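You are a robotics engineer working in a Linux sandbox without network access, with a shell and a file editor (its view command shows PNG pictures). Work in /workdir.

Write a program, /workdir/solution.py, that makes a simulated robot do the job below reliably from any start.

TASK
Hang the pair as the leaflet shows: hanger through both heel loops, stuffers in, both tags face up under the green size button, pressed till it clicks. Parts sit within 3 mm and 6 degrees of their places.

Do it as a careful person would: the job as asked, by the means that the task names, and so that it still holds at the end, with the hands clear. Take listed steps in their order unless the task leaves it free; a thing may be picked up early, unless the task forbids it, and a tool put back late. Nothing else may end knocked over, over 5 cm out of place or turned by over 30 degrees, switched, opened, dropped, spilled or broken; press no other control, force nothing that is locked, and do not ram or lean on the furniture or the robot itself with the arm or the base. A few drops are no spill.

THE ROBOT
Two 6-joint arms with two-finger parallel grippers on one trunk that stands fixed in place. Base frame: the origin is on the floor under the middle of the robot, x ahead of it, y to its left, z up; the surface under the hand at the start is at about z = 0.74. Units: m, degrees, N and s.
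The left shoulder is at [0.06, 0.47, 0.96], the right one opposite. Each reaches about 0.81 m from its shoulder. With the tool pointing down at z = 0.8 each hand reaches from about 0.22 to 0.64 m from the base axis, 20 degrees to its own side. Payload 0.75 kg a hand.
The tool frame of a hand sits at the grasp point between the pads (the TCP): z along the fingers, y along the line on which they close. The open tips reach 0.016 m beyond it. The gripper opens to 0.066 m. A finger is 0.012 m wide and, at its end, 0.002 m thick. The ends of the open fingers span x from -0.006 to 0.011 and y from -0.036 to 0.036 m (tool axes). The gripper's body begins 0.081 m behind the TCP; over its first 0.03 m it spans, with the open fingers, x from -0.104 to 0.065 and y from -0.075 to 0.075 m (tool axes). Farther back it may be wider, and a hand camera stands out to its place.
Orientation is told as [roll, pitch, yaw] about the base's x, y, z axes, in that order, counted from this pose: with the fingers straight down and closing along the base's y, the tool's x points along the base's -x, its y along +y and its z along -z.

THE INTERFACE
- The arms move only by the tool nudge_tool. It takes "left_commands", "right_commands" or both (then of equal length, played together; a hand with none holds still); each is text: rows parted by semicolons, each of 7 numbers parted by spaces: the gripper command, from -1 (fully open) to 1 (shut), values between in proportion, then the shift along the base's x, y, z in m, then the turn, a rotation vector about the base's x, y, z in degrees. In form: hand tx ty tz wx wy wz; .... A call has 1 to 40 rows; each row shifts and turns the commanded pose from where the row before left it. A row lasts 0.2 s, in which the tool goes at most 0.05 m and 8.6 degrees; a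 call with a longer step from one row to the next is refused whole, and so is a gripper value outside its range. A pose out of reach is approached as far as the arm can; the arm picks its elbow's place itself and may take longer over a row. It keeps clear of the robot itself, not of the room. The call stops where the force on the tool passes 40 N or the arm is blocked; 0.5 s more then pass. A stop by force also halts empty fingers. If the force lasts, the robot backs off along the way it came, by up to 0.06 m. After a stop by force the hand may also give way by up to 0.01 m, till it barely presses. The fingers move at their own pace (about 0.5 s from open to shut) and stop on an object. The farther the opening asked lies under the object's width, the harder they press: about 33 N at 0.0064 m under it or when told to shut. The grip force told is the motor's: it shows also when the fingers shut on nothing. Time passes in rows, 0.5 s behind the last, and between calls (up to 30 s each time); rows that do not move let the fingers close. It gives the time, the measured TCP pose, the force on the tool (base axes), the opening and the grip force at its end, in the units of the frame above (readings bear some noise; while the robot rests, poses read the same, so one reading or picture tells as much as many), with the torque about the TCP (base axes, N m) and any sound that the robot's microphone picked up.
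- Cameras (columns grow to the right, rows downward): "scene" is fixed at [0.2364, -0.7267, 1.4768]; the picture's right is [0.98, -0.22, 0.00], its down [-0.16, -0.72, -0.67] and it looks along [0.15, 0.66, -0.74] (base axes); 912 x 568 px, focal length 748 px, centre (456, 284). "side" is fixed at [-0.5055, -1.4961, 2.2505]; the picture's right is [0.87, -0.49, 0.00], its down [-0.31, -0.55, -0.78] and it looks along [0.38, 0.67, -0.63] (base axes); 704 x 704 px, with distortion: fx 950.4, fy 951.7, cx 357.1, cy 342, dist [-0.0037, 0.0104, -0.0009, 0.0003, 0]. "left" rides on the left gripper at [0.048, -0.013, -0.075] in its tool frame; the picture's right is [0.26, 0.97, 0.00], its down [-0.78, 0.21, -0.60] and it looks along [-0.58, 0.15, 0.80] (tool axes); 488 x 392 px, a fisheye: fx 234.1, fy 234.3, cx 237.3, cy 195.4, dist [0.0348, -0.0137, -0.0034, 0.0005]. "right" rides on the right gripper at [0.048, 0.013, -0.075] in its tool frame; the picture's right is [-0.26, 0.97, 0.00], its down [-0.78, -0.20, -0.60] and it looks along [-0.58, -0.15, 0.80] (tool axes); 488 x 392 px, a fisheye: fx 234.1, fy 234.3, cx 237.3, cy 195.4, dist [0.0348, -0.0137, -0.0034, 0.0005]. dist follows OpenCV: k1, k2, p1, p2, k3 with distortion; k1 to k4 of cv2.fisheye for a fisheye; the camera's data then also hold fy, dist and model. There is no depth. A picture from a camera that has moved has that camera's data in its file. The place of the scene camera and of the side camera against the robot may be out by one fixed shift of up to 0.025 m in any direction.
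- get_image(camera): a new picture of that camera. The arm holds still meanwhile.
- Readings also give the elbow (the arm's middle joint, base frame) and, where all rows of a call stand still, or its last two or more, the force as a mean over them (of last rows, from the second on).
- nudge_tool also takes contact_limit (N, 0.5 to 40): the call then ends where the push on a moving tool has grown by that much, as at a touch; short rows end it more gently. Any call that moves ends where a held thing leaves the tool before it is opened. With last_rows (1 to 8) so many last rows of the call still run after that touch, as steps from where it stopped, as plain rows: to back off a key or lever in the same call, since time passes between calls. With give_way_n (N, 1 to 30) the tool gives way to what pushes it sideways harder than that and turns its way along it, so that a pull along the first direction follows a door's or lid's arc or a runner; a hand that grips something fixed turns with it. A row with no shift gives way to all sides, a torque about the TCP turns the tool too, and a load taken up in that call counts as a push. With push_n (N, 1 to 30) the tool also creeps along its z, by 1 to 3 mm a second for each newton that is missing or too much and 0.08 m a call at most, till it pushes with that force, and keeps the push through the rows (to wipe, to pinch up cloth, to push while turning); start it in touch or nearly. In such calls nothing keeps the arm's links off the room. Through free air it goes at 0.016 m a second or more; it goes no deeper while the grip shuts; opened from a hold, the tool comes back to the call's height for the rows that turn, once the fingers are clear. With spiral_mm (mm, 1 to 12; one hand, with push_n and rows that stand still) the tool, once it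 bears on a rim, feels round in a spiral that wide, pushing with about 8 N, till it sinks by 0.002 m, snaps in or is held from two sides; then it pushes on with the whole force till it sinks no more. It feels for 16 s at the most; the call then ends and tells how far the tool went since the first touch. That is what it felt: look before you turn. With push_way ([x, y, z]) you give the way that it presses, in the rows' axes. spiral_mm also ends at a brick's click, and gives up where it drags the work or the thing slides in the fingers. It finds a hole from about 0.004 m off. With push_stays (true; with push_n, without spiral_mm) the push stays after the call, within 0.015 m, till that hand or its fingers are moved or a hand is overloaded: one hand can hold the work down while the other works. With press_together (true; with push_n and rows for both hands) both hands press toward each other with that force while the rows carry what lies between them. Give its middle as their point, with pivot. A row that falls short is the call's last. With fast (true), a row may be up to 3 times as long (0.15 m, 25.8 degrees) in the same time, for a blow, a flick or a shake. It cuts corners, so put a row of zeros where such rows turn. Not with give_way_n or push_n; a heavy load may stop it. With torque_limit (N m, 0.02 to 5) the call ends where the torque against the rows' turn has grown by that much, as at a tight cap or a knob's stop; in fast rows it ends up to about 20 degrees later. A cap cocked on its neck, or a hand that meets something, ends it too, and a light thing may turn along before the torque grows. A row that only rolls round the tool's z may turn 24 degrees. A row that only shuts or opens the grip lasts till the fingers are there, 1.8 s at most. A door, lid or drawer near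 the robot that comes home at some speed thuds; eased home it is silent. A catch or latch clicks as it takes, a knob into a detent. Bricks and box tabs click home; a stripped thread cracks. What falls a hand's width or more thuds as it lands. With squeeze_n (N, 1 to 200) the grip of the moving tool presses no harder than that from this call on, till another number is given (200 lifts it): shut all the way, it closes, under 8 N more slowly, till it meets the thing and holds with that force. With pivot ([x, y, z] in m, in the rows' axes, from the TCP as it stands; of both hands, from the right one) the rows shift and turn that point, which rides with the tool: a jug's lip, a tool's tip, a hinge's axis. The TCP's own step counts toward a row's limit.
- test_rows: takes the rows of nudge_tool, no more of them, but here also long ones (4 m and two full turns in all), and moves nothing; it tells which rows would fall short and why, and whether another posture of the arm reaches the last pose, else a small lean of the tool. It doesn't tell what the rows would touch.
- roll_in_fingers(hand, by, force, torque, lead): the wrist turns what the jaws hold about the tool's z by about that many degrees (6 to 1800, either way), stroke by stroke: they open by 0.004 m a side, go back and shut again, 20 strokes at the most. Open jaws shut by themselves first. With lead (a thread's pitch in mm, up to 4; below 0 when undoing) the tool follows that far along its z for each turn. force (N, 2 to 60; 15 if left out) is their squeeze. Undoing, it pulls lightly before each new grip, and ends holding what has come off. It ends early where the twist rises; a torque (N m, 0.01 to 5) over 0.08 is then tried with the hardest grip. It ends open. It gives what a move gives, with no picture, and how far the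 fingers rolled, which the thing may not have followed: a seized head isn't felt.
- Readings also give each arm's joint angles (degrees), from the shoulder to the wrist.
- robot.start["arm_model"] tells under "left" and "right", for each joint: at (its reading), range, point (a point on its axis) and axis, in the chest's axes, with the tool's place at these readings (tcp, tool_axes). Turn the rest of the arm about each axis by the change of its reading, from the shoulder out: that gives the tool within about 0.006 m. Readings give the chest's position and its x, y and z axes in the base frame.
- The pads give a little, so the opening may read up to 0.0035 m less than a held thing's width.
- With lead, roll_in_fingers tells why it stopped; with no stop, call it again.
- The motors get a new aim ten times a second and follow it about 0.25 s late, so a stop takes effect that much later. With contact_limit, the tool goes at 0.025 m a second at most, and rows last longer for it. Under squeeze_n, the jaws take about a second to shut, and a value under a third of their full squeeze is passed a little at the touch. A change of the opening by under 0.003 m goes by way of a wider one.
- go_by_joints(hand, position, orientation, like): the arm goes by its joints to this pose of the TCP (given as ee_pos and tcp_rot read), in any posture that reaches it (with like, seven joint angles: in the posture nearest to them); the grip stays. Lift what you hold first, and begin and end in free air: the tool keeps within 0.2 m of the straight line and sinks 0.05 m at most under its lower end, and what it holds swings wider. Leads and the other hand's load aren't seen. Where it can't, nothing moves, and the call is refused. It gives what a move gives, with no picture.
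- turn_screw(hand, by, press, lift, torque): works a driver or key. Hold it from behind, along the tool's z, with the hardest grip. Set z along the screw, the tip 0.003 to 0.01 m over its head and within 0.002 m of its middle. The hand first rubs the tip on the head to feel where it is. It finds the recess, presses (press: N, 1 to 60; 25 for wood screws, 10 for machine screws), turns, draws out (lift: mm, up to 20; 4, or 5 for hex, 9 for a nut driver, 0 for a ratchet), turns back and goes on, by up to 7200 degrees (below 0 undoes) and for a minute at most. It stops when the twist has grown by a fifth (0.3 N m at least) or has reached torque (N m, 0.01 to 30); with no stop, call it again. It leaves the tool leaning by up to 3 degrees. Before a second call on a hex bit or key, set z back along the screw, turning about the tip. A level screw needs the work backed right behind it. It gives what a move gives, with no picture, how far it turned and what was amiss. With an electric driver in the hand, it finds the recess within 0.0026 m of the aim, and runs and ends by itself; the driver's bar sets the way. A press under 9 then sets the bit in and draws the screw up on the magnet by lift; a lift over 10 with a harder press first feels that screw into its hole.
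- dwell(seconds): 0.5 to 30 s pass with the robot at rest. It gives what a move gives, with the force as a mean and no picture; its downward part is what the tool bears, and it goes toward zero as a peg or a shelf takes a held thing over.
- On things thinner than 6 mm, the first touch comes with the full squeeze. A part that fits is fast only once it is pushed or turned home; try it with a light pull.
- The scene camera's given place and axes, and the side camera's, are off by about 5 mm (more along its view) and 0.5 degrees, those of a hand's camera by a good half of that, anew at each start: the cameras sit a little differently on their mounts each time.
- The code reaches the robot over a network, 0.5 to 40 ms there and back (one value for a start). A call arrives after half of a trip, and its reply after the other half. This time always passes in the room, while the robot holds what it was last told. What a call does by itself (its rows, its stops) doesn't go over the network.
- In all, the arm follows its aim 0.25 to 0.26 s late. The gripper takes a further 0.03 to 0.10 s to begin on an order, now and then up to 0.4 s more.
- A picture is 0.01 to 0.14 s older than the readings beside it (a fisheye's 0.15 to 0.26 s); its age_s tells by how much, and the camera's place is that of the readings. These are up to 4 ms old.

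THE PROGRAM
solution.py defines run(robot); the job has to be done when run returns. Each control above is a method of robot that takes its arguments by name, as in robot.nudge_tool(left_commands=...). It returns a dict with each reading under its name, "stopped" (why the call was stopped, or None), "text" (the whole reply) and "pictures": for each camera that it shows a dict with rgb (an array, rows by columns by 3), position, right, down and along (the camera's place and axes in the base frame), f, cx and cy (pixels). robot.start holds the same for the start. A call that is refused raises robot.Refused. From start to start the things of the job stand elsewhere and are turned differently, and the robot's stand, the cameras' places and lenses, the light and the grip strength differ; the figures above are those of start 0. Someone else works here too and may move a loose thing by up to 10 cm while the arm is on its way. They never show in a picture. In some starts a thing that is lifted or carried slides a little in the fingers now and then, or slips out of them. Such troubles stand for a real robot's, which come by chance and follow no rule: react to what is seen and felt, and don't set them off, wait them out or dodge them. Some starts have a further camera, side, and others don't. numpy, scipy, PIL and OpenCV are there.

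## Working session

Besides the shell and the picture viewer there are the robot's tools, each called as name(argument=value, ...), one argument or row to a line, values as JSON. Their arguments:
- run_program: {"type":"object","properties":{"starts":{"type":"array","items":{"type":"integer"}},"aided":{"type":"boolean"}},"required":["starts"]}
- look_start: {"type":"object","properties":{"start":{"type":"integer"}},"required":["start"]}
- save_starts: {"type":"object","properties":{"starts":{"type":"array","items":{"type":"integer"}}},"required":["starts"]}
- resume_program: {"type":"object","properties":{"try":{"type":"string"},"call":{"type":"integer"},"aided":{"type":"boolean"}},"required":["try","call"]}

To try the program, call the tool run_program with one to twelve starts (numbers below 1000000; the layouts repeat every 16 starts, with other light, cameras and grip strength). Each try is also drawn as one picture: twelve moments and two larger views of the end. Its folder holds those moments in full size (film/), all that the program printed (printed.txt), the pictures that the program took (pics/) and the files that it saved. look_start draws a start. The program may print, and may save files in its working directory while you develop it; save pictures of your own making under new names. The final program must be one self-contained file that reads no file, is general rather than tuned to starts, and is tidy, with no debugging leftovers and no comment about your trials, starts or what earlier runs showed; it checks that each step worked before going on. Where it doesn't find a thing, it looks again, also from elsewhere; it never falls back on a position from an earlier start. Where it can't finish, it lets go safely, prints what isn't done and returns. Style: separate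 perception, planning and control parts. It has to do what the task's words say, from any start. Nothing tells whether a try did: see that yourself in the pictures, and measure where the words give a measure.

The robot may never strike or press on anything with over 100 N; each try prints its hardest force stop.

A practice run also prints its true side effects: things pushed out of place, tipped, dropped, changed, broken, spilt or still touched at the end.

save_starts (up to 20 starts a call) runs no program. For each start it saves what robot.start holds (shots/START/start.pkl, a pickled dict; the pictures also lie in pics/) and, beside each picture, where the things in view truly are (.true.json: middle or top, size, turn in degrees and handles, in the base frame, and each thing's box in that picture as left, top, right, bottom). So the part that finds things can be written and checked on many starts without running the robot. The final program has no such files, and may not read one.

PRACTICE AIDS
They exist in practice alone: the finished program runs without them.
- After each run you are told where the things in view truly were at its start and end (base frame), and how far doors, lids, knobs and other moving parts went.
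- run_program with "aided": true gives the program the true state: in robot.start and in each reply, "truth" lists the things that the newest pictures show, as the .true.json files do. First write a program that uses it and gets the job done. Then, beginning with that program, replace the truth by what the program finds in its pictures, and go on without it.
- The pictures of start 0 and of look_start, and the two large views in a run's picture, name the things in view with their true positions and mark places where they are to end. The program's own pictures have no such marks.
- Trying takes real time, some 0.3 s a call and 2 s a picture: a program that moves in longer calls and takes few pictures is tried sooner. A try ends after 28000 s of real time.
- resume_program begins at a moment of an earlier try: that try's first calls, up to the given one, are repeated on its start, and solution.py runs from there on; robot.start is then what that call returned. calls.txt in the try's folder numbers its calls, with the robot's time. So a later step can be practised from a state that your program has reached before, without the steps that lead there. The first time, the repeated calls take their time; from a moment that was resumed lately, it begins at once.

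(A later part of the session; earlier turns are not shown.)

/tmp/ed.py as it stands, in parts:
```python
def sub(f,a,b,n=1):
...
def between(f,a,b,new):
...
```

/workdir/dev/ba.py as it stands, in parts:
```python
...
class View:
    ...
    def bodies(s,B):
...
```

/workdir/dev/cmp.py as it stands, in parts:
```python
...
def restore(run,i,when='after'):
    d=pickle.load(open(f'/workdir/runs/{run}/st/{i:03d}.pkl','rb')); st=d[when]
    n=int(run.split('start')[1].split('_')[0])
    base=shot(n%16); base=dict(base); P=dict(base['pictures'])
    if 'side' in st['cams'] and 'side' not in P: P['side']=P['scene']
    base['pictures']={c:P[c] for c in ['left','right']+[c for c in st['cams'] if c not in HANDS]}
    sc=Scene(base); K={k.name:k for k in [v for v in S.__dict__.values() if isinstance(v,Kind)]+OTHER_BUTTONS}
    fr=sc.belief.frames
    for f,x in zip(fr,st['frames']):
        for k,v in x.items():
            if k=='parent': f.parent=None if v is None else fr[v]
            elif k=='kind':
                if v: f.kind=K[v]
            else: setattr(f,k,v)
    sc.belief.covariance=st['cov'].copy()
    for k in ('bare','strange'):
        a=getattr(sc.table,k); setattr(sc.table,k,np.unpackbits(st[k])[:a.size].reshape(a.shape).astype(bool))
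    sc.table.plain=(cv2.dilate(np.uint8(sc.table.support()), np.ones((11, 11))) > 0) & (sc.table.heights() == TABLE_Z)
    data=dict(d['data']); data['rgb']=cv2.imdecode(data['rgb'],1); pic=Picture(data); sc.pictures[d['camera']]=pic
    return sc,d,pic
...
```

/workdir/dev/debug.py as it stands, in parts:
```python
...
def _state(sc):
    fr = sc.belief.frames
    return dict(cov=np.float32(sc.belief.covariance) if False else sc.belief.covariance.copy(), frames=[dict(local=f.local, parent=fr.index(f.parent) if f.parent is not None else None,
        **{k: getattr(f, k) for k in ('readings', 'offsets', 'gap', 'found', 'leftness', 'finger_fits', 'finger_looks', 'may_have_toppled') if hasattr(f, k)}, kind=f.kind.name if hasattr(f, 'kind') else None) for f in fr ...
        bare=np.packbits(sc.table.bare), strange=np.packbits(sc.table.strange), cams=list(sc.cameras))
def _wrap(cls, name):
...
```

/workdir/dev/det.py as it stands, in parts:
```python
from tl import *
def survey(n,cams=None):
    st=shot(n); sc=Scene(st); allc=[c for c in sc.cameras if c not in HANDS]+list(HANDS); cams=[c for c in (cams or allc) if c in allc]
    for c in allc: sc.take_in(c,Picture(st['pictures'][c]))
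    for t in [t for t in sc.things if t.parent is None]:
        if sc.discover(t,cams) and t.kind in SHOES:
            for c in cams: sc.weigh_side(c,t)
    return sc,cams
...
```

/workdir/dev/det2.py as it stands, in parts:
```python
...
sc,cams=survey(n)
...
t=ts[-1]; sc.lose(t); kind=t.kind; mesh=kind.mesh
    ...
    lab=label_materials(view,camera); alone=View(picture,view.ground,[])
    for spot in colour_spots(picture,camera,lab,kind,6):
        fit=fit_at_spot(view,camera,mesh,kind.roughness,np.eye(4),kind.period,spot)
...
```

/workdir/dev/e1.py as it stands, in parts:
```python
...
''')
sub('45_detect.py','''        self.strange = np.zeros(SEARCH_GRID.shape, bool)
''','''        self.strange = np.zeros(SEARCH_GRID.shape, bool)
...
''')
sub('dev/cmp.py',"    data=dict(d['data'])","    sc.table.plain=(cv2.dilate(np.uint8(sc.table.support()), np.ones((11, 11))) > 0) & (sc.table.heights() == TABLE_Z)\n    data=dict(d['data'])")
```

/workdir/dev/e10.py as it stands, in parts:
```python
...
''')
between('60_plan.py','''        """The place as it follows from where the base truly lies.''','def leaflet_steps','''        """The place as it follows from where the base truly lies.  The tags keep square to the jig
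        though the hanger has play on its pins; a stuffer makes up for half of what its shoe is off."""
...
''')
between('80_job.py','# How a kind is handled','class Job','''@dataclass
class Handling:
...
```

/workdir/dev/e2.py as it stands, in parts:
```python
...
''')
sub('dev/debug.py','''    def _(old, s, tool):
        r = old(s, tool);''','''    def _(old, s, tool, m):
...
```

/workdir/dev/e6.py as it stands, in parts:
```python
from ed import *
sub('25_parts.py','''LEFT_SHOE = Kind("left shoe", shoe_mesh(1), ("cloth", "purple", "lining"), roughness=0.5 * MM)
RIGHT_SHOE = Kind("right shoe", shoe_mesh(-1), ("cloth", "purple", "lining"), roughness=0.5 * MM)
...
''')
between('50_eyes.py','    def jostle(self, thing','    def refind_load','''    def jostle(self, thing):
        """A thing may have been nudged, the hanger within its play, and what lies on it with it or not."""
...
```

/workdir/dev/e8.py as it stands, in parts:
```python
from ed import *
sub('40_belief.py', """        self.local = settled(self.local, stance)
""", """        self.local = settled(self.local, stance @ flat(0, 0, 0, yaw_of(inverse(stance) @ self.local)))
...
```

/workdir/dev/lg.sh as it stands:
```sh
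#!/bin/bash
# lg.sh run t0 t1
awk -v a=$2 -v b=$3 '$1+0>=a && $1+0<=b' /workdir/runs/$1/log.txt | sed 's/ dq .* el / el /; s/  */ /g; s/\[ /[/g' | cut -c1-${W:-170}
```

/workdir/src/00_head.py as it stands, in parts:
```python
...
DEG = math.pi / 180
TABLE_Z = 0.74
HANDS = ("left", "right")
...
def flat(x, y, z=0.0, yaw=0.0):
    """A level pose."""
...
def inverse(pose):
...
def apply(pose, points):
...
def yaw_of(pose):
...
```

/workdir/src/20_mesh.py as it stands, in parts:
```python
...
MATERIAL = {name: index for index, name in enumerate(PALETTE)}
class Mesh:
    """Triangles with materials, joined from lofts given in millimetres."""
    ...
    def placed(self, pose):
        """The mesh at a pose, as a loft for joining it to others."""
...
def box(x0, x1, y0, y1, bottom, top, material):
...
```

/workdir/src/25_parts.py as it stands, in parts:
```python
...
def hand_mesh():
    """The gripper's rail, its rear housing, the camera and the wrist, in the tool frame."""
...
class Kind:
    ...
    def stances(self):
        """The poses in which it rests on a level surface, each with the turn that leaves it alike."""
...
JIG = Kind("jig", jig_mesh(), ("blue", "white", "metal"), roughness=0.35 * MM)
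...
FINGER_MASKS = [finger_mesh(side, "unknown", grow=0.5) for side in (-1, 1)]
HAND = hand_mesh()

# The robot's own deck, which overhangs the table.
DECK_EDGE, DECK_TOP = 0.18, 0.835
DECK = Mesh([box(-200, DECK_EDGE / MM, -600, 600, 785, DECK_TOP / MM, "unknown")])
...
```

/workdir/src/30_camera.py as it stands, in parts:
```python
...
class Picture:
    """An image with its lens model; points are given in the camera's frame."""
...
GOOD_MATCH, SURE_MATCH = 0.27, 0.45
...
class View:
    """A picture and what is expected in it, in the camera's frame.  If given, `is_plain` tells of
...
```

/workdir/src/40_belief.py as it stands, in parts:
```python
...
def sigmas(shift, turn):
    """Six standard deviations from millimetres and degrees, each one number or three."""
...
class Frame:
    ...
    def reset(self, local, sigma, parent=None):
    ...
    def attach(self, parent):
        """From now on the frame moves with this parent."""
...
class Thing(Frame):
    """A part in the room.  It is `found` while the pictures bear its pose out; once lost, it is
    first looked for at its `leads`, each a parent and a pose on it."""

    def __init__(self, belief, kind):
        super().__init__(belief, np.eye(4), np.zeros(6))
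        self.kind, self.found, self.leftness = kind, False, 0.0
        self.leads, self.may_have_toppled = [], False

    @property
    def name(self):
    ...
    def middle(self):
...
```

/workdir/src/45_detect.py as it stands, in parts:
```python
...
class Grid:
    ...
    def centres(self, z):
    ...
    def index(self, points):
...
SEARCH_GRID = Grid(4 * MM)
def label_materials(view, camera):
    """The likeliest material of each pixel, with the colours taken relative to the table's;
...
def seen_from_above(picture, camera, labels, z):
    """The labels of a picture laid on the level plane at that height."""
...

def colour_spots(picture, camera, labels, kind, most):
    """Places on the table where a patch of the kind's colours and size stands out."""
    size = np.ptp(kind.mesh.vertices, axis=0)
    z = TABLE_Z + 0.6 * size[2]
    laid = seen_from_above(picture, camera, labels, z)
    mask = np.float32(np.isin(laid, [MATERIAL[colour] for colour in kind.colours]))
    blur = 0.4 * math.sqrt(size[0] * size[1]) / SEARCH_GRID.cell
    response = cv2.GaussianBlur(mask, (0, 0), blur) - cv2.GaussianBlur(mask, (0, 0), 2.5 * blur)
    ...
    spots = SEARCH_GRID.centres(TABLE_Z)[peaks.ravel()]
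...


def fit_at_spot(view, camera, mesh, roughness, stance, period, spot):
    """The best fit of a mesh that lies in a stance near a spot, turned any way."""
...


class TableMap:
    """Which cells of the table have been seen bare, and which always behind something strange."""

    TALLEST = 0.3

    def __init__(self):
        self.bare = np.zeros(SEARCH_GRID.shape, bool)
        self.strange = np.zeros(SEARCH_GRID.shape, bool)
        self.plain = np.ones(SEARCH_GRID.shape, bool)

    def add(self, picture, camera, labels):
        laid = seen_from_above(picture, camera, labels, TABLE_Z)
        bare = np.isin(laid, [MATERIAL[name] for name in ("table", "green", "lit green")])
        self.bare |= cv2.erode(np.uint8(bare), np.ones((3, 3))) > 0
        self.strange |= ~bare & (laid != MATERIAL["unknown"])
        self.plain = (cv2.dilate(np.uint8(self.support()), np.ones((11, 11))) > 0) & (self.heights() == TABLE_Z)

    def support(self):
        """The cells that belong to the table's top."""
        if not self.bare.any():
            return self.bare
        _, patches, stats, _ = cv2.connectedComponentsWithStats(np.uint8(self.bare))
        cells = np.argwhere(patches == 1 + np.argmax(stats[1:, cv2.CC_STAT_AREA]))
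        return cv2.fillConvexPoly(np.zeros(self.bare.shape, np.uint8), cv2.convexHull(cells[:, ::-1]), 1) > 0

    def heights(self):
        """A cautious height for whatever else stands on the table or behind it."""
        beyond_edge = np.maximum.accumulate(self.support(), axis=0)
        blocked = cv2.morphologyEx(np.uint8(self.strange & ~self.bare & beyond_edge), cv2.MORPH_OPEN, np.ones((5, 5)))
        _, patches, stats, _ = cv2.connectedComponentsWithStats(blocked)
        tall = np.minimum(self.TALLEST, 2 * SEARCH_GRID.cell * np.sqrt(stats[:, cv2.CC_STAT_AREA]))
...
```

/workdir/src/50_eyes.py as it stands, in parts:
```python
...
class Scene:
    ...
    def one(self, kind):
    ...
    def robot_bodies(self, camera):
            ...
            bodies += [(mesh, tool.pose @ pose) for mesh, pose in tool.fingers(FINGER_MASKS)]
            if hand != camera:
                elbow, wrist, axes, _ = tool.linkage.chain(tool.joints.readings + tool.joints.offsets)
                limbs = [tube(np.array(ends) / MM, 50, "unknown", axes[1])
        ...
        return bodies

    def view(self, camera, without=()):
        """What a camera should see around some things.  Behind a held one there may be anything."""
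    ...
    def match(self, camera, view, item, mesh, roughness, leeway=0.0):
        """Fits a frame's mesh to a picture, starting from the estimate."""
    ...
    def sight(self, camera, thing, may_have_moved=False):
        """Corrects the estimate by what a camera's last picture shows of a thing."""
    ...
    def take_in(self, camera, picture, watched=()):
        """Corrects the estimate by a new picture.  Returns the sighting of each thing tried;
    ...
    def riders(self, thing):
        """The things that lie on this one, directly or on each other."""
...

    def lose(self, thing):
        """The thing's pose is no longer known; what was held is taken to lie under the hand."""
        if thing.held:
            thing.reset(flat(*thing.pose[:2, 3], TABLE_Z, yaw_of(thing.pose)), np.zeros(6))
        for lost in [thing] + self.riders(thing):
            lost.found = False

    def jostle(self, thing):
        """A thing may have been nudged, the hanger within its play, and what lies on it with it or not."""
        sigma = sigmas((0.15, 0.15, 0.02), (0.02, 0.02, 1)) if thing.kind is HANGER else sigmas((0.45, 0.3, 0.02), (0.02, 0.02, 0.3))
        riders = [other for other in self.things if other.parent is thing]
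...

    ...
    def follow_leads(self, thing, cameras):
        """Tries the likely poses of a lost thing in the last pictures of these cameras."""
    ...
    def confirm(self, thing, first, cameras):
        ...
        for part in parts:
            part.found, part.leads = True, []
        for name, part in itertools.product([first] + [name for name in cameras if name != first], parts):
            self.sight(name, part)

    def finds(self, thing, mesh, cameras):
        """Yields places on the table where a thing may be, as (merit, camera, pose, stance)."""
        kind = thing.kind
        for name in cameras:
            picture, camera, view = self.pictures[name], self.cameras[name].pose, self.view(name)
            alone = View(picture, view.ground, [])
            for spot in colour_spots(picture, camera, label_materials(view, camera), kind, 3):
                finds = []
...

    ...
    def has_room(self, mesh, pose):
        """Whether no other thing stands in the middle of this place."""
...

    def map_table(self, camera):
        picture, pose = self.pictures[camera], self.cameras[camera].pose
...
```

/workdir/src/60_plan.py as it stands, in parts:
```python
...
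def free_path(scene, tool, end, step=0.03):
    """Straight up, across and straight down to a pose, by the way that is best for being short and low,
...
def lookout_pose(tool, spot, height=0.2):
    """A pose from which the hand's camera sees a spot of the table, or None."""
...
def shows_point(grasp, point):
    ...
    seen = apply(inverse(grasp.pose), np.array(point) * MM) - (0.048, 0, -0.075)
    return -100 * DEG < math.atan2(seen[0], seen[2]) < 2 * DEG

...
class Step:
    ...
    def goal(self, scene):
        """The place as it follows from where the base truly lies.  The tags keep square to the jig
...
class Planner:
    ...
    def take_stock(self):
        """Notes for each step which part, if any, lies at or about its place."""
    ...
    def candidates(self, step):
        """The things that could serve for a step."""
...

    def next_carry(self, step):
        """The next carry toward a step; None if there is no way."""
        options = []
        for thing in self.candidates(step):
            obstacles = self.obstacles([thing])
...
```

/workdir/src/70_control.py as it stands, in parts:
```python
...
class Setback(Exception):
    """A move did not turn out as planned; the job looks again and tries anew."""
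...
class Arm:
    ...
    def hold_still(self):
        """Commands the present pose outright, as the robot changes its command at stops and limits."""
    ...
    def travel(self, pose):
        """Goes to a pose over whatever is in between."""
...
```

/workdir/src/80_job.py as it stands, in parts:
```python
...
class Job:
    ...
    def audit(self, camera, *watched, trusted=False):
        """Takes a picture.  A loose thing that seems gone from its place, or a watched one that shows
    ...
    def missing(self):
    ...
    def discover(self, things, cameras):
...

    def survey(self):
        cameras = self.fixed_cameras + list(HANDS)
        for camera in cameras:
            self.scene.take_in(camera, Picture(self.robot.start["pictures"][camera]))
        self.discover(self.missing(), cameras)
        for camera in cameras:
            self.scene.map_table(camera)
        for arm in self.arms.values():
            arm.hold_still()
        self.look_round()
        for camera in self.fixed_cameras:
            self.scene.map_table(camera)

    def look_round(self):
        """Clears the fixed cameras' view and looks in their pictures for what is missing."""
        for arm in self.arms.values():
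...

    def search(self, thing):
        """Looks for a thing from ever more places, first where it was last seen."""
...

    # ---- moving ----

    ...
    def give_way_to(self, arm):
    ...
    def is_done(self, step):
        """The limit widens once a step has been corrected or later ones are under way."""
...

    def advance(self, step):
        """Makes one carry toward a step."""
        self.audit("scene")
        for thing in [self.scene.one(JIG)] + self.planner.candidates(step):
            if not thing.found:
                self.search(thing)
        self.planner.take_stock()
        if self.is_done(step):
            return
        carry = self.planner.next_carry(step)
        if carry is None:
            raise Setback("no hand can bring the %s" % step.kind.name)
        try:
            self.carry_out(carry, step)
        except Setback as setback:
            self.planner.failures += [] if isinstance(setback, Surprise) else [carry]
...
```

View /workdir/v/o.png

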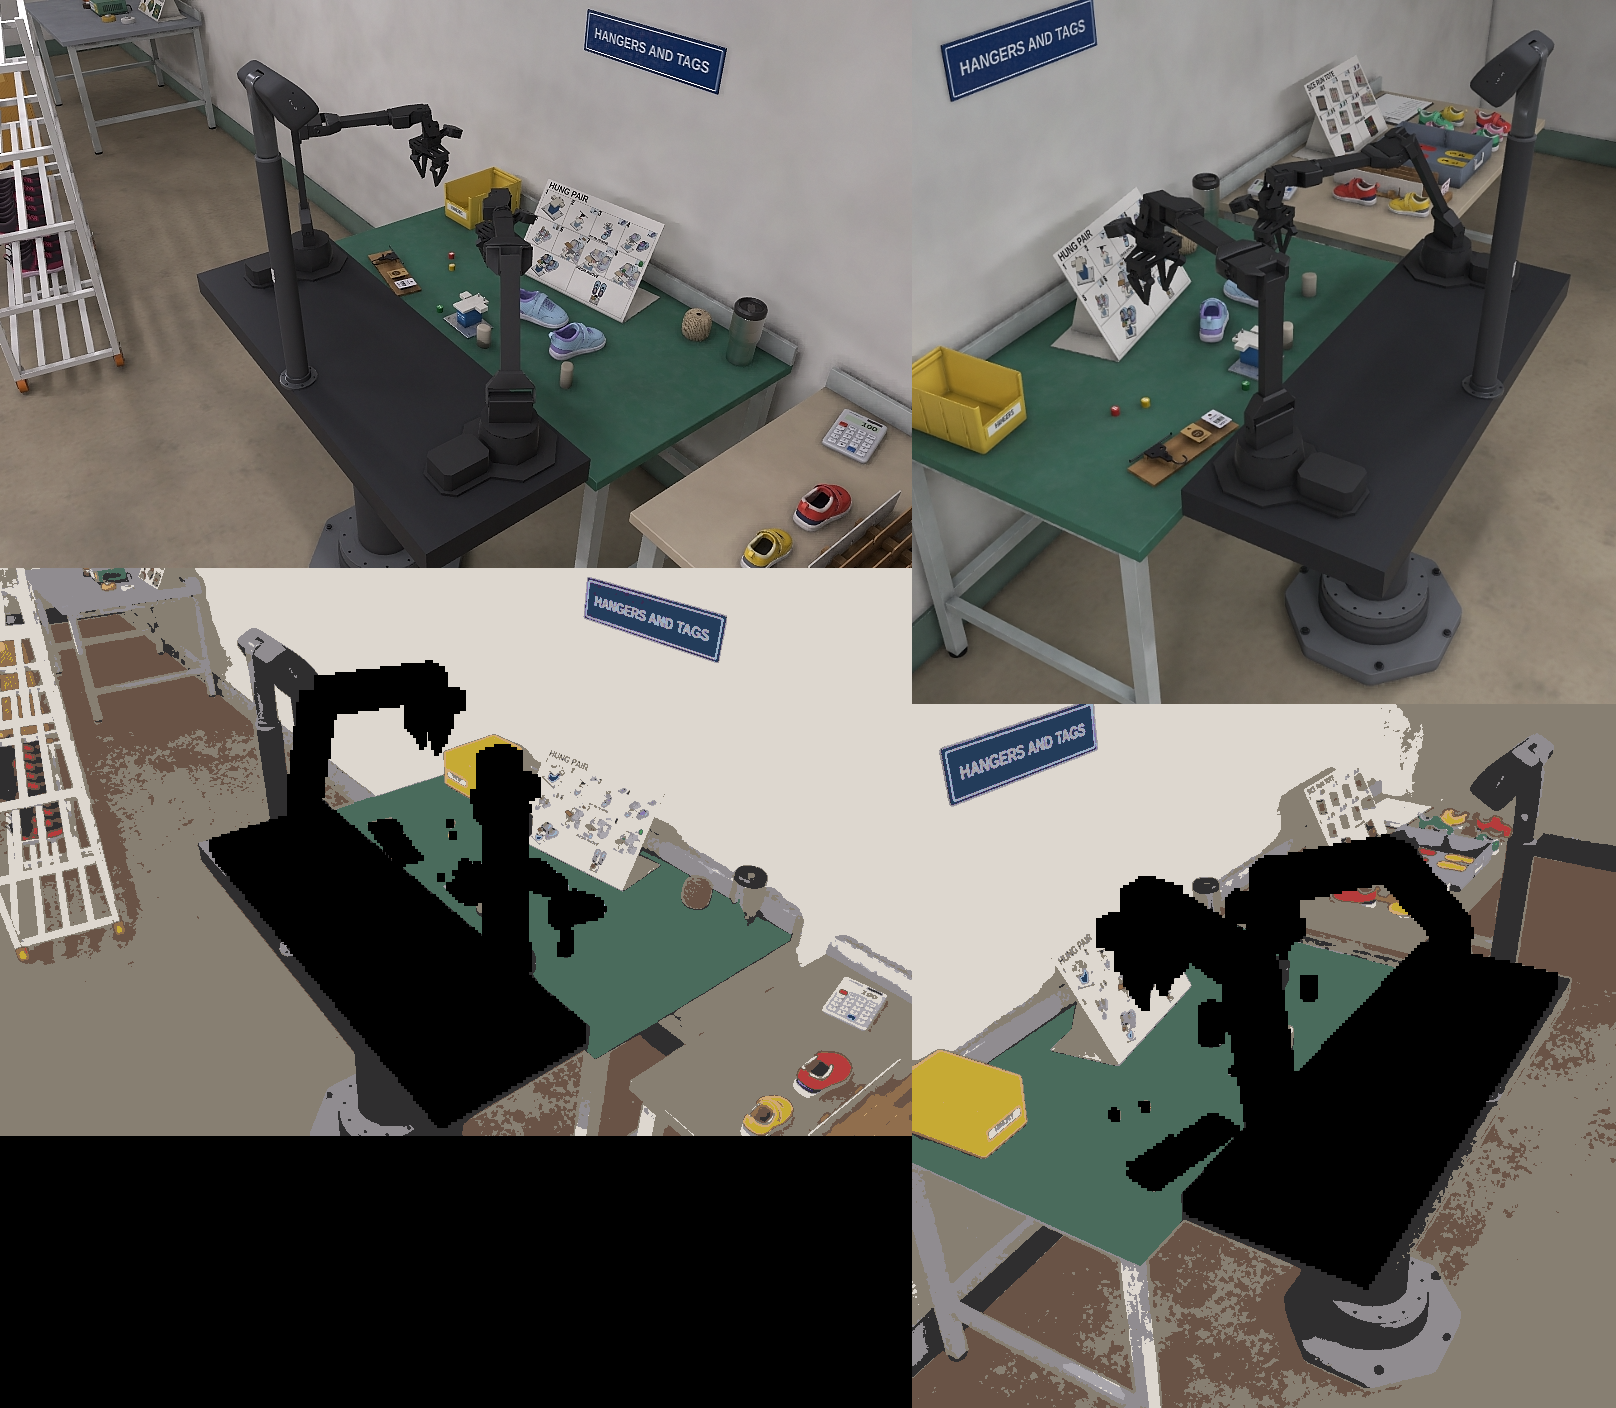

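```bash
cd /workdir; grep -h "has moved" runs/02[0-4]*/log.txt runs/01[5-9]*/log.txt | awk '{$1="";print}' | sort | uniq -c; cat dev/ed.py; sed -n 1,135p src/00_head.py | head -60; dev/lg.sh 024_start21 88 104 | cut -c1-230
```

```text
     11  SETBACK green button : the green button has moved
      1  SETBACK green button : the rest has moved
      2  SETBACK hanger : the green button has moved
      2  SETBACK hanger : the hanger has moved
      1  SETBACK left shoe : the kraft tag has moved
      1  SETBACK left shoe : the left shoe has moved
      2  SETBACK left shoe : the right shoe has moved
      1  SETBACK stuffer : the stuffer has moved
      3  SETBACK the rest has moved
def sub(f,a,b,n=1):
    p='/workdir/'+(f if '/' in f else 'src/'+f); s=open(p).read(); assert s.count(a)>=1,(f,a[:60]); assert n==0 or s.count(a)==1,('many',f,a[:60]); open(p,'w').write(s.replace(a,b))
def between(f,a,b,new):
    p='/workdir/'+(f if '/' in f else 'src/'+f); s=open(p).read(); assert s.count(a)==1,(f,a,s.count(a)); i=s.index(a); j=s.index(b,i+1) if b else len(s); open(p,'w').write(s[:i]+new+s[j:])
"""Hang a pair of trainers on a studded hanger, as the leaflet shows.

The file has four parts: models (arm, parts), perception (edge fitting into one Gaussian
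estimate of arms, cameras and things), planning (grasps, relays, paths) and control (moves,
visual servoing, the steps of the job).  Lengths are in metres and angles in radians, except
in the shapes of the parts (millimetres) and where a name or comment says degrees.
"""
import os

os.environ.setdefault("OMP_NUM_THREADS", "1")
os.environ.setdefault("OPENBLAS_NUM_THREADS", "1")

import collections
import itertools
import math
import re
from dataclasses import dataclass, field, replace

import cv2
import numpy as np
from scipy.spatial.transform import Rotation

MM = 0.001
DEG = math.pi / 180
TABLE_Z = 0.74
HANDS = ("left", "right")
UP = np.array([0.0, 0.0, 1.0])


# ======================================================================================
# Geometry
# ======================================================================================

def rot(vector):
    """Rotation matrix of a rotation vector."""
    return cv2.Rodrigues(np.asarray(vector, float))[0]


def rotvec(matrix):
    return Rotation.from_matrix(matrix).as_rotvec()


def rot_x(a):
    c, s = math.cos(a), math.sin(a)
    return np.array([[1, 0, 0], [0, c, -s], [0, s, c]])


def rot_y(a):
    c, s = math.cos(a), math.sin(a)
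    return np.array([[c, 0, s], [0, 1, 0], [-s, 0, c]])


def rot_z(a):
    c, s = math.cos(a), math.sin(a)
    return np.array([[c, -s, 0], [s, c, 0], [0, 0, 1]])


def frame(position=(0, 0, 0), rotation=None):
    pose = np.eye(4)
    pose[:3, 3] = position
 92.2 mv r n29 596.5mm err [-0.3 1.9 9.3] [0.6 -0.4 -0. ] el 33 F [-20.2, -18.2, -2.4]
 92.2 pic 16 call 52 right 0.1s *rig:0.54/187/1
 95.4 mv r n9 51.4mm err [-1. 0.5 -5.5] [0. 0.2 0.2] el 38 F [16.4, 16.2, -2.9]
 96.7 mv r n1 5.5mm err [-0.5 -0.9 -5.1] [-0.2 0.2 0.1] el 38 F [10.4, 10.9, -2.4]
 97.8 TEXT stopped in row 3 (right hand): the force on the tool passed its limit at 40 N (the readings are from after the stop); the commanded pose is now the measured on
 98.5 mv r n1 5.2mm err [0.3 -0.6 -0.2] [0.2 -0.4 0.1] el 39 F [10.2, 9.9, -0.7]
 98.5 steered [0.31 -0.71 -0.25] [0.36 -0.57 0.06]
 98.5 SETBACK left shoe : the right arm was stopped: stopped in row 3 (right hand): the force on the tool passed its limit at 40 N (the readings are from after the stop);
 101.4 mv r n5 40.0mm err [-1.9 -0.7 -9.6] [-0.2 0.3 0.2] el 39 F [-2.0, -2.1, -1.6]
 101.4 pic 17 call 59 scene 0.3s res:0.51/210/1 rig:0.58/260/1 jig:0.71/253/1 lef:0.58/133/0 han:0.63/159/0 kra:0.57/151/0 bar:0.66/138/0 stu:0.64/40/0 stu:0.51/36/0 red:
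 101.4 CARRY right shoe right aside tip [38. 0. 51.] lean 45b roll 0 cost 23.0 from [591. -8. 740.] 28 to [360. -285. 740.] -67 call 59
```

```bash
cd /workdir; grep -c "rest has moved" runs/*/log.txt | grep -v ":0"; grep -c "button has moved" runs/*/log.txt | grep -v ":0"; cat dev/sm.sh; cat dev/fin.py | head -40
```

```text
runs/016_start0/log.txt:3
runs/020_start2/log.txt:1
runs/018_start14/log.txt:1
runs/018_start7/log.txt:9
runs/020_start15/log.txt:1
runs/021_start0/log.txt:2
#!/bin/bash
for d in "$@"; do echo "== $d"; grep -E "SETBACK|PLACED|CARRY|EXC|BRING|UNLOAD|brought|REFIND|END|TEXT|GOREF|GOSTOP|SQUARED" /workdir/runs/$d/log.txt | cut -c1-${W:-160} | head -${N:-60}; done
# true end state of runs, against the hanger's nominal place
import sys,pickle,glob,math,numpy as np
np.set_printoptions(suppress=True,linewidth=200,precision=1)
def state(run,upto=None):
    T={}
    for f in sorted(glob.glob(f'/workdir/runs/{run}/st/*.pkl'))[-2:]:
        t=pickle.load(open(f,'rb'))['truth']; t=t['things'] if isinstance(t,dict) else t
        for n in set(x['name'] for x in t): 
            c=[x for x in t if x['name']==n]
            if len(c)>=len(T.get(n,[])): T[n]=c
    return T
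for run in sys.argv[1:]:
    T=state(run); h=T['studded hanger'][0]; J=np.round((np.array(h["centre"][:2])*1e3-(6,0))/50)*50+(6+25.7,0)
    def rel(x): return np.array(x['centre'][:2])*1e3-J
    def yaw(x,n=0,p=360): return (x['yaw']+90-n+p/2)%p-p/2
    out=['%s hanger %s %d'%(run,rel(h)+(25.7,0),yaw(h))]
    for s in sorted(T['light blue trainer'],key=lambda x:-x['centre'][1]):
        side=np.sign(rel(s)[1]); u=min(T['pulp stuffer'],key=lambda x:np.linalg.norm(rel(x)-rel(s))); a=math.radians(yaw(s)); d=rel(u)-rel(s)
        d=np.array([[math.cos(a),math.sin(a)],[-math.sin(a),math.cos(a)]])@d
        out.append('shoe %s %d stuffer jig %s in shoe %s yaw %d tilt %d'%(rel(s)-(100.3,43*side),yaw(s),rel(u)-(65.5,43*side),d+(34.8,0),yaw(u,0,180),u['tilt']))
    print('\n    '.join(out))
    print('   ',' '.join('%s %s %d t%d'%(n[:5],rel(T[n][0])-(-28.1,y),yaw(T[n][0],a) if y else 0,T[n][0]['tilt']) for n,y,a in (('kraft tag',19.9,-90),('barcode tag',-19.9,90),('green size button',0,0)) if n in T))
```

```bash
cd /workdir/dev; cat > e11.py <<'E'
from ed import *
sub('25_parts.py','HAND = hand_mesh()\n','HAND = hand_mesh()\n# The rail of the fingers, which covers the foot of the hand camera\'s picture.\nRAIL_MASK = Mesh([box(-40, -34, -300, 300, -110, -56.5, "unknown")])\n')
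sub('50_eyes.py','''            if hand != camera:
                elbow''','''            if hand == camera:
                bodies.append((RAIL_MASK, tool.pose))
            else:
                elbow''')
sub('60_plan.py','return -100 * DEG < math.atan2','return -77 * DEG < math.atan2')
between('45_detect.py','def colour_spots','def fit_at_spot','''def colour_spots(picture, camera, labels, kind, area):
    """Places in an area of the grid where a patch of the kind's colours and size stands out, the
    plainest first."""
    size = np.ptp(kind.mesh.vertices, axis=0)
    laid = seen_from_above(picture, camera, labels, TABLE_Z + 0.6 * size[2])
    mask = np.float32(np.isin(laid, [MATERIAL[colour] for colour in kind.colours]))
    blur = 0.4 * math.sqrt(size[0] * size[1]) / SEARCH_GRID.cell
    response = cv2.GaussianBlur(mask, (0, 0), blur) - cv2.GaussianBlur(mask, (0, 0), 2.5 * blur)
    peaks = area & (response == cv2.dilate(response, np.ones((int(3 * blur) | 1,) * 2))) & (response > 0.08)
    spots = SEARCH_GRID.centres(TABLE_Z)[peaks.ravel()]
    spots = spots[np.argsort(-response[peaks])]
    return spots[(spots[:, 0] > DECK_EDGE) & (spots[:, 0] < 0.8)]


''')
between('45_detect.py','class TableMap','    def support','''class TableMap:
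    """Which cells of the table have been seen bare, and for each viewpoint which lay behind
    something strange."""

    TALLEST = 0.3

    def __init__(self):
        self.bare = np.zeros(SEARCH_GRID.shape, bool)
        self.plain = np.ones(SEARCH_GRID.shape, bool)
        self.strange = []

    def add(self, picture, camera, labels):
        laid = seen_from_above(picture, camera, labels, TABLE_Z)
        bare = np.isin(laid, [MATERIAL[name] for name in ("table", "green", "lit green")])
        self.bare |= cv2.erode(np.uint8(bare), np.ones((3, 3))) > 0
        self.strange.append((camera[:3, 3], np.uint8(~bare & (laid != MATERIAL["unknown"]))))
        self.plain = (cv2.dilate(np.uint8(self.support()), np.ones((11, 11))) > 0) & (self.heights() == TABLE_Z)

    def explain(self, points):
        """What lay behind a known body, given by its points, is strange no more."""
        for eye, cells in self.strange:
            shadow = eye + (points - eye) * (eye[2] - TABLE_Z) / np.maximum(eye[2] - points[:, 2:], 0.01)
            outline = cv2.convexHull(np.c_[SEARCH_GRID.index(shadow)[::-1]].astype(np.int32))
            cv2.fillConvexPoly(cells, outline, 0)
            cv2.polylines(cells, [outline], True, 0, 3)

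''')
sub('45_detect.py','''        blocked = cv2.morphologyEx(np.uint8(self.strange & ~self.bare & beyond_edge), cv2.MORPH_OPEN, np.ones((5, 5)))
''','''        strange = np.any([cells for _, cells in self.strange], axis=0)
        blocked = cv2.morphologyEx(np.uint8(strange & ~self.bare & beyond_edge), cv2.MORPH_OPEN, np.ones((5, 5)))
''')
sub('50_eyes.py','''        kind = thing.kind
        for name in cameras:
            picture, camera, view''','''        kind, top = thing.kind, cv2.erode(np.uint8(self.table.support()), np.ones((5, 5))) > 0
        for name in cameras:
            picture, camera, view''')
sub('50_eyes.py','label_materials(view, camera), kind, 3):','label_materials(view, camera), kind, top)[:4]:')
between('50_eyes.py','    def lose(','    def jostle','''    def lose(self, thing):
        """The thing's pose is no longer known; what was held is taken to lie under the hand."""
        if thing.held:
            thing.reset(flat(*thing.pose[:2, 3], TABLE_Z, yaw_of(thing.pose)), np.zeros(6))
        if thing.found:
            thing.leads = [(thing.parent, thing.local)]
        for lost in [thing] + self.riders(thing):
            lost.found = False

''')
sub('50_eyes.py','''            part.found, part.leads = True, []
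        for name, part in itertools.product([first] + [name for name in cameras if name != first], parts):
            self.sight(name, part)
''','''            part.found, part.sought, part.leads = True, False, []
        for name, part in itertools.product([first] + [name for name in cameras if name != first], parts):
            self.sight(name, part)
        self.table.explain(apply(thing.pose, thing.kind.hull))
''')
between('50_eyes.py','    def map_table',None,'''    def map_table(self, cameras):
        for name in cameras:
            pose = self.cameras[name].pose
            self.table.add(self.pictures[name], pose, label_materials(self.view(name), pose))


''')
sub('40_belief.py','''first looked for at its `leads`, each a parent and a pose on it."""''','''first looked for at its `leads`, each a parent and a pose on it, and then `sought` all over."""''')
sub('40_belief.py','self.leads, self.may_have_toppled = [], False','self.leads, self.sought, self.may_have_toppled = [], False, False')
between('80_job.py','    def survey','    def look_round','''    def survey(self):
        """Finds the things on a rough map of the table, which aligns the cameras for a true one."""
        cameras = self.fixed_cameras + list(HANDS)
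        for camera in cameras:
            self.scene.take_in(camera, Picture(self.robot.start["pictures"][camera]))
        self.scene.map_table(cameras)
        self.discover(self.missing(), cameras)
        self.scene.table = TableMap()
        self.scene.map_table(cameras)
        for arm in self.arms.values():
            arm.hold_still()
        self.look_round()
        self.scene.map_table(self.fixed_cameras)

''')
between('80_job.py','    def search','    # ---- moving','''    def look_over(self, spot):
        """Brings a hand's camera over a spot of the table, if one gets there, and looks for what is
        missing.  Returns that camera or None."""
        for hand in HANDS if spot[1] > 0 else HANDS[::-1]:
            arm = self.arms[hand]
            pose = lookout_pose(arm.tool, spot)
            if pose is not None and spot[0] > DECK_EDGE and free_path(self.scene, arm.tool, pose) is not None:
                self.give_way_to(arm)
                arm.travel(pose)
                self.audit(hand)
                self.discover(self.missing(), [hand])
                self.scene.map_table([hand])
                return hand
        return None

    def search(self, thing):
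        """Looks for a thing from ever more places, first where it was last seen."""
        last = thing.middle[:2]
        spots = [np.array([x, y]) for x in (0.3, 0.55) for y in (0.0, -0.3, 0.3, -0.55, 0.55)]
        thing.sought = True
        self.look_round()
        for spot in [last] + sorted(spots, key=lambda spot: np.linalg.norm(spot - last)):
            if not thing.found:
                self.look_over(spot)

    def find_missing(self, step):
        """Seeks what a step needs, and once whatever else is missing, as it may be in the way."""
        for thing in self.missing():
            needed = any(part.kind in (JIG, step.kind) for part in [thing] + self.scene.riders(thing))
            if not thing.found and (needed or not thing.sought):
                self.search(thing)

''')
between('80_job.py','    def advance','        try:\n            self.carry_out','''    def advance(self, step):
        """Makes one carry toward a step."""
        self.audit("scene")
        self.find_missing(step)
        self.planner.take_stock()
        things = [thing for thing in self.planner.candidates(step) if thing.found]
        if self.is_done(step) or not things or not self.scene.one(JIG).found:
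            return
        carry = self.planner.next_carry(step, things)
        if carry is None:
            for spot in [thing.middle for thing in things] + [step.goal(self.scene).pose[:3, 3]]:
                self.look_over(spot[:2])
            raise Setback("no hand can bring the %s" % step.kind.name)
''')
sub('60_plan.py','''    def next_carry(self, step):
        """The next carry toward a step; None if there is no way."""
        options = []
        for thing in self.candidates(step):''','''    def next_carry(self, step, things):
        """The next carry toward a step with one of these things; None if there is no way."""
        options = []
        for thing in things:''')
sub('dev/debug.py',"strange=np.packbits(sc.table.strange)","strange=[(e, np.packbits(c)) for e, c in sc.table.strange]")
sub('dev/cmp.py','''    for k in ('bare','strange'):
        a=getattr(sc.table,k); setattr(sc.table,k,np.unpackbits(st[k])[:a.size].reshape(a.shape).astype(bool))
''','''    a=sc.table.bare; un=lambda b: np.unpackbits(b)[:a.size].reshape(a.shape)
    sc.table.bare=un(st['bare']).astype(bool)
    sc.table.strange=[(e,un(c)) for e,c in st['strange']] if isinstance(st['strange'],list) else [(np.array([0,0,2.]),un(st['strange']))]
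''')
sub('dev/det.py',"    for t in [t for t in sc.things if t.parent","    sc.map_table(allc)\n    for t in [t for t in sc.things if t.parent")
sub('dev/det2.py',"colour_spots(picture,camera,lab,kind,6)","colour_spots(picture,camera,lab,kind,sc.table.support())[:6]")
E
python e11.py; grep -n "may_have_toppled" ../src/*; (python det.py 23 $(seq 100 128) > /tmp/d1.txt 2>&1 &) ; python det.py $(seq 129 158) > /tmp/d2.txt 2>&1; sleep 15; cat /tmp/d1.txt /tmp/d2.txt | grep -v "\[\]$"
```

```text
../src/40_belief.py:159:        self.leads, self.sought, self.may_have_toppled = [], False, False
../src/50_eyes.py:233:                for stance, period in kind.stances()[:None if thing.may_have_toppled else 1]:
../src/80_job.py:307:        thing.leads, thing.may_have_toppled = leads, True
101 5 9s [-0.    0.95  1.56] L[-4. 32.] ['UNSEEN red button']
106 10 9s [0.88 0.5  1.53] L[-12.  11.] ['FALSE stuffer 161mm 18deg']
117 5 7s [ 0.43 -0.69  1.38] L[-28.  37.] ['UNSEEN red button']
122 10 7s [0.22 0.76 1.39] L[ 17. -12.] ['UNSEEN red button']
130 2 11s [ 0.46 -0.8   1.49] L[-35.  37.] ['UNSEEN red button']
131 3 10s [-0.14 -1.09  1.59] L[-37.  25.] ['FALSE stuffer 549mm 73deg']
145 1 7s [ 0.35 -0.76  1.54] L[ 46. -45.] ['MISS green button']
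146 2 7s [ 0.37 -0.78  1.5 ] L[ 18. -37.] ['UNSEEN red button']
149 5 8s [0.25 0.61 1.52] L[-14.  14.] ['UNSEEN red button']
```

```bash
cd /workdir/dev; sed -i 's/        thing.sought = True/        thing.sought = thing.may_have_toppled = True/' ../src/80_job.py; python det2.py 131 stuffer; python det2.py 106 stuffer; cat > mp.py <<'E'
from det import *
ims=[]
for n in map(int,sys.argv[1:]):
    sc,cams=survey(n); a=sc.table; sup=a.support(); sc.table=TableMap(); sc.map_table(cams); b=sc.table
    im=np.zeros(sup.shape+(3,),np.uint8); im[sup]=(60,60,60); im[b.bare]=(0,140,0); h=b.heights()>TABLE_Z; im[h]=(200,0,0)
    for t in sc.things:
        if t.found: im[SEARCH_GRID.index(apply(t.pose,t.kind.hull))]=(255,255,0)
    ims.append(cv2.resize(im[::-1,::-1],None,fx=2,fy=2,interpolation=0))
cv2.imwrite('/workdir/v/o.png',np.vstack([np.hstack(ims[k:k+2]) for k in range(0,len(ims),2)])[...,::-1])
E
python mp.py 106 131 23 145
```

```text
[([0.258, -0.247, 0.772], -166.0), ([0.627, -0.23, 0.772], -171.0)]
[(True, array([ 632., -225.,  740.])), (True, array([ 251., -796.,  740.]))]
scene [ 258. -246.] merit 0.32 n 57 alone 57 room True [ 261. -242.  740.]
scene [ 750. -426.] merit 0.01 n 52 alone 52 room True [ 793. -418.  741.]
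scene [234. 450.] merit -0.08 n 41 alone 42 room True [237. 453. 740.]
scene [278. 450.] merit -0.04 n 42 alone 41 room True [291. 487. 741.]
scene [ 682. -330.] merit -0.01 n 52 alone 52 room True [ 699. -334.  740.]
scene [758. -98.] merit -0.00 n 47 alone 40 room True [719. -99. 740.]
side [214. 250.] merit 0.08 n 49 alone 60 room True [204. 239. 740.]
side [218. 414.] merit 0.12 n 28 alone 30 room True [203. 438. 740.]
side [218.  50.] merit 0.07 n 48 alone 58 room True [207.  48. 740.]
side [ 218. -134.] merit 0.07 n 37 alone 51 room True [ 205. -121.  740.]
side [ 226. -526.] merit 0.04 n 20 alone 41 room True [ 209. -517.  740.]
side [ 222. -270.] merit 0.27 n 38 alone 49 room True [ 251. -260.  740.]
left [298. 458.] merit -0.04 n 20 alone 21 room True [300. 504. 741.]
left [218. 214.] merit 0.19 n 17 alone 15 room True [202. 202. 740.]
left [ 742. -102.] merit -0.00 n 43 alone 43 room True [717. -93. 740.]
left [394. 450.] merit -0.00 n 42 alone 41 room True [394. 506. 741.]
left [366. 454.] merit 0.08 n 42 alone 41 room True [372. 512. 741.]
right [ 502. -798.] merit 0.02 n 35 alone 35 room True [ 487. -803.  740.]
right [ 282. -762.] merit 0.50 n 14 alone 12 room True [ 251. -796.  741.]
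right [ 682. -314.] merit 0.03 n 43 alone 44 room True [ 699. -325.  740.]
[([0.341, -0.311, 0.772], -10.0), ([0.31, -0.196, 0.772], -107.0)]
[(True, array([ 339., -309.,  740.])), (True, array([240., -51., 740.]))]
scene [270.  62.] merit 0.08 n 59 alone 59 room True [249.  51. 740.]
scene [ 694. -654.] merit 0.05 n 42 alone 41 room True [ 677. -700.  741.]
scene [746. 130.] merit -0.01 n 67 alone 66 room True [702. 123. 740.]
scene [ 314. -186.] merit 0.31 n 55 alone 55 room True [ 308. -195.  740.]
scene [266. 246.] merit 0.09 n 62 alone 62 room True [248. 234. 740.]
scene [ 442. -642.] merit 0.10 n 46 alone 46 room True [ 415. -700.  741.]
side [ 310. -198.] merit 0.26 n 35 alone 35 room True [ 309. -195.  740.]
side [746. -74.] merit 0.02 n 37 alone 37 room True [759. -78. 740.]
side [ 726. -186.] merit -0.02 n 37 alone 37 room True [ 710. -179.  740.]
side [714. 478.] merit 0.02 n 37 alone 37 room True [726. 481. 740.]
side [762.  10.] merit -0.02 n 37 alone 37 room True [750.  29. 740.]
side [366. 582.] merit 0.11 n 37 alone 37 room True [359. 614. 740.]
left [254. -50.] merit 0.44 n 22 alone 22 room True [240. -52. 740.]
left [742. 474.] merit 0.03 n 21 alone 33 room True [729. 488. 740.]
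left [758.  70.] merit 0.01 n 39 alone 38 room True [752.  84. 740.]
left [706.  86.] merit 0.08 n 43 alone 41 room True [684. 103. 740.]
left [354. 554.] merit 0.06 n 39 alone 39 room True [359. 608. 741.]
left [278. 558.] merit 0.11 n 40 alone 41 room True [243. 548. 740.]
right [ 306. -194.] merit 0.41 n 42 alone 42 room True [ 308. -194.  740.]
right [ 246. -486.] merit 0.08 n 38 alone 36 room True [ 248. -491.  740.]
right [ 330. -658.] merit 0.20 n 22 alone 21 room True [ 344. -701.  741.]
right [ 794. -178.] merit 0.00 n 39 alone 41 room True [ 766. -171.  740.]
right [ 242. -322.] merit 0.07 n 48 alone 48 room True [ 246. -315.  740.]
right [ 506. -686.] merit 0.01 n 30 alone 36 room True [ 513. -703.  740.]
```

View /workdir/v/o.png

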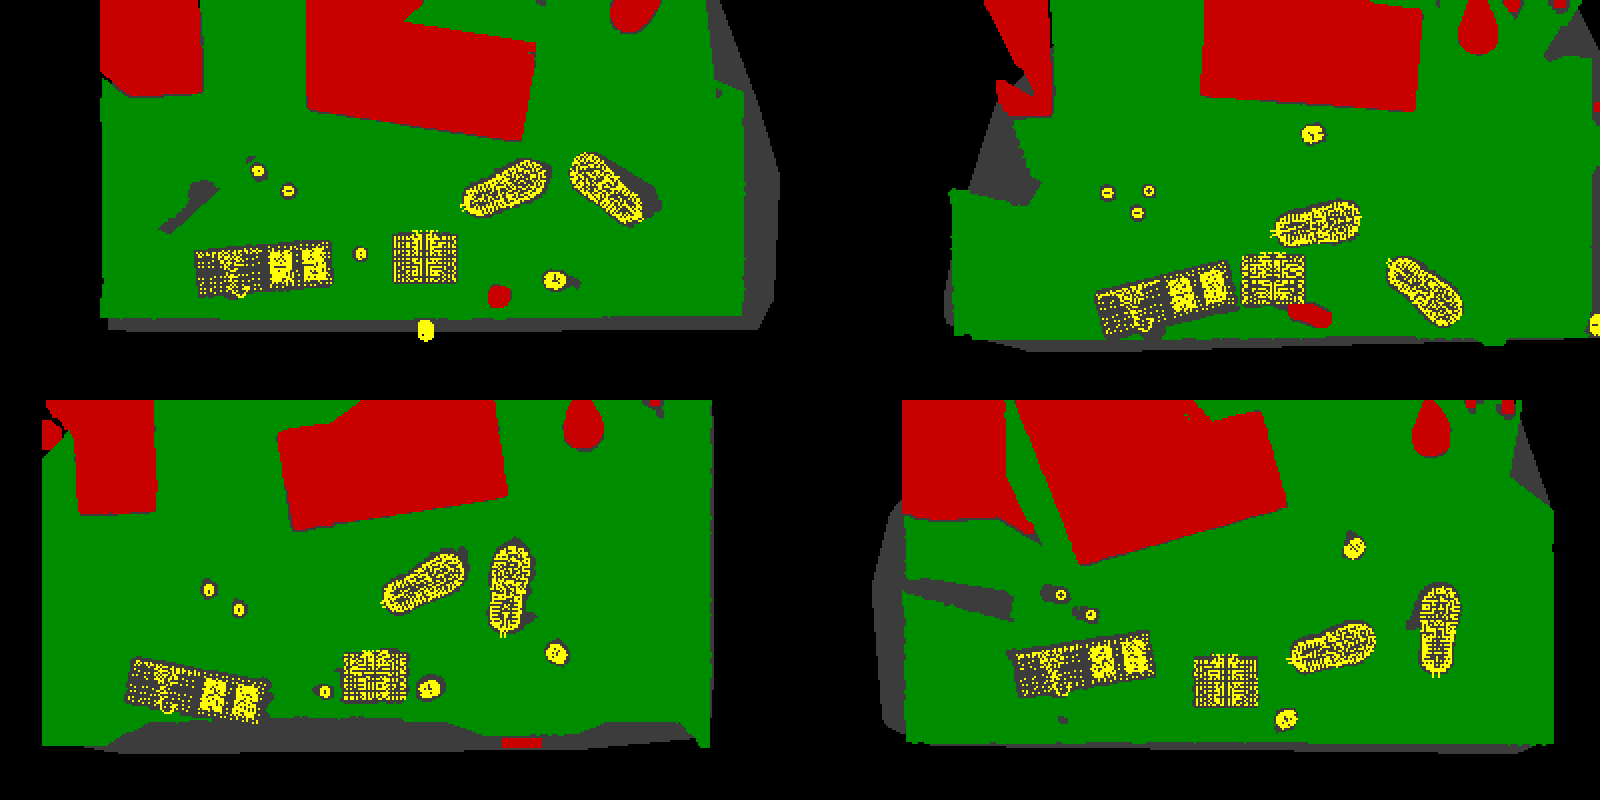

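```bash
cd /workdir/dev; cat > e12.py <<'E'
from ed import *
between('50_eyes.py','    def finds(','        thing.attach(None)\n        self.set_on_table','''    def finds(self, thing, mesh, cameras):
        """Yields places on the table where a thing may be, as (camera, fit, stance)."""
        kind, top = thing.kind, cv2.erode(np.uint8(self.table.support()), np.ones((5, 5))) > 0
        for name in cameras:
            picture, camera, view = self.pictures[name], self.cameras[name].pose, self.view(name)
            alone = View(picture, view.ground, [])
            for spot in colour_spots(picture, camera, label_materials(view, camera), kind, top)[:4]:
                least, best = GOOD_MATCH, None
                for stance, period in kind.stances()[:None if thing.may_have_toppled else 1]:
                    fit = fit_at_spot(view, camera, mesh, kind.roughness, stance, period, spot)
                    merit = fit.merit - 0.05 * (stance[2, 3] > 0)
                    if (merit > least and fit.count > 0.4 * len(alone.outline(mesh, fit.pose))
                            and self.has_room(mesh, camera @ fit.pose)):
                        least, best = merit, (name, fit, stance)
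                if best:
                    yield best

    def evidence(self, thing, mesh, cameras):
        """How far these cameras together bear a thing's pose out; negative if they speak against it."""
        sightings = [self.match(name, self.view(name), thing, mesh, thing.kind.roughness) for name in cameras]
        return sum((sighting.fit.score + sighting.faintness - 0.25) * math.sqrt(sighting.fit.count)
                   for sighting in sightings if not sighting.hidden)

    def discover(self, thing, cameras):
        """Looks for a thing at its leads and all over the table, in the last pictures of these cameras."""
        self.lose(thing)
        if thing.leads and self.follow_leads(thing, cameras):
            return True
        mesh = Mesh([part.kind.mesh.placed(inverse(thing.pose) @ part.pose) for part in [thing] + self.riders(thing)])
        most, best, last = 0.0, None, (thing.local, np.zeros(6), thing.parent)
        for name, fit, stance in self.finds(thing, mesh, cameras):
            thing.reset(fit.pose, sigmas(3, 3), self.cameras[name])
            evidence = self.evidence(thing, mesh, cameras)
            if evidence > most:
                most, best = evidence, (name, fit, stance)
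                if fit.merit > SURE_MATCH and evidence > 3:
                    break
        if best is None:
            thing.reset(*last)
            return False
        name, fit, stance = best
        thing.reset(fit.pose, sigmas(3, 3), self.cameras[name])
''')
E
python e12.py; (python det.py 23 $(seq 100 128) $(seq 0 7) > /tmp/d1.txt 2>&1 &) ; python det.py $(seq 129 158) $(seq 8 15) > /tmp/d2.txt 2>&1; sleep 15; cat /tmp/d1.txt /tmp/d2.txt | grep -v "\[\]$"; cat /tmp/d1.txt /tmp/d2.txt | wc -l; awk '{s+=$3}END{print s/NR}' /tmp/d1.txt
```

```text
101 5 9s [-0.    0.95  1.55] L[-4. 32.] ['UNSEEN red button']
117 5 11s [ 0.43 -0.69  1.38] L[-28.  37.] ['UNSEEN red button']
122 10 8s [0.22 0.76 1.39] L[ 17. -12.] ['UNSEEN red button']
130 2 11s [ 0.46 -0.8   1.49] L[-35.  37.] ['UNSEEN red button']
145 1 6s [ 0.35 -0.76  1.54] L[ 46. -45.] ['MISS green button']
146 2 10s [ 0.37 -0.78  1.5 ] L[ 18. -37.] ['UNSEEN red button']
149 5 9s [0.25 0.61 1.52] L[-14.  14.] ['UNSEEN red button']
15 15 12s [ 0.23 -0.84  1.41] L[-32.  24.] ['UNSEEN red button']
76
9.21053
```

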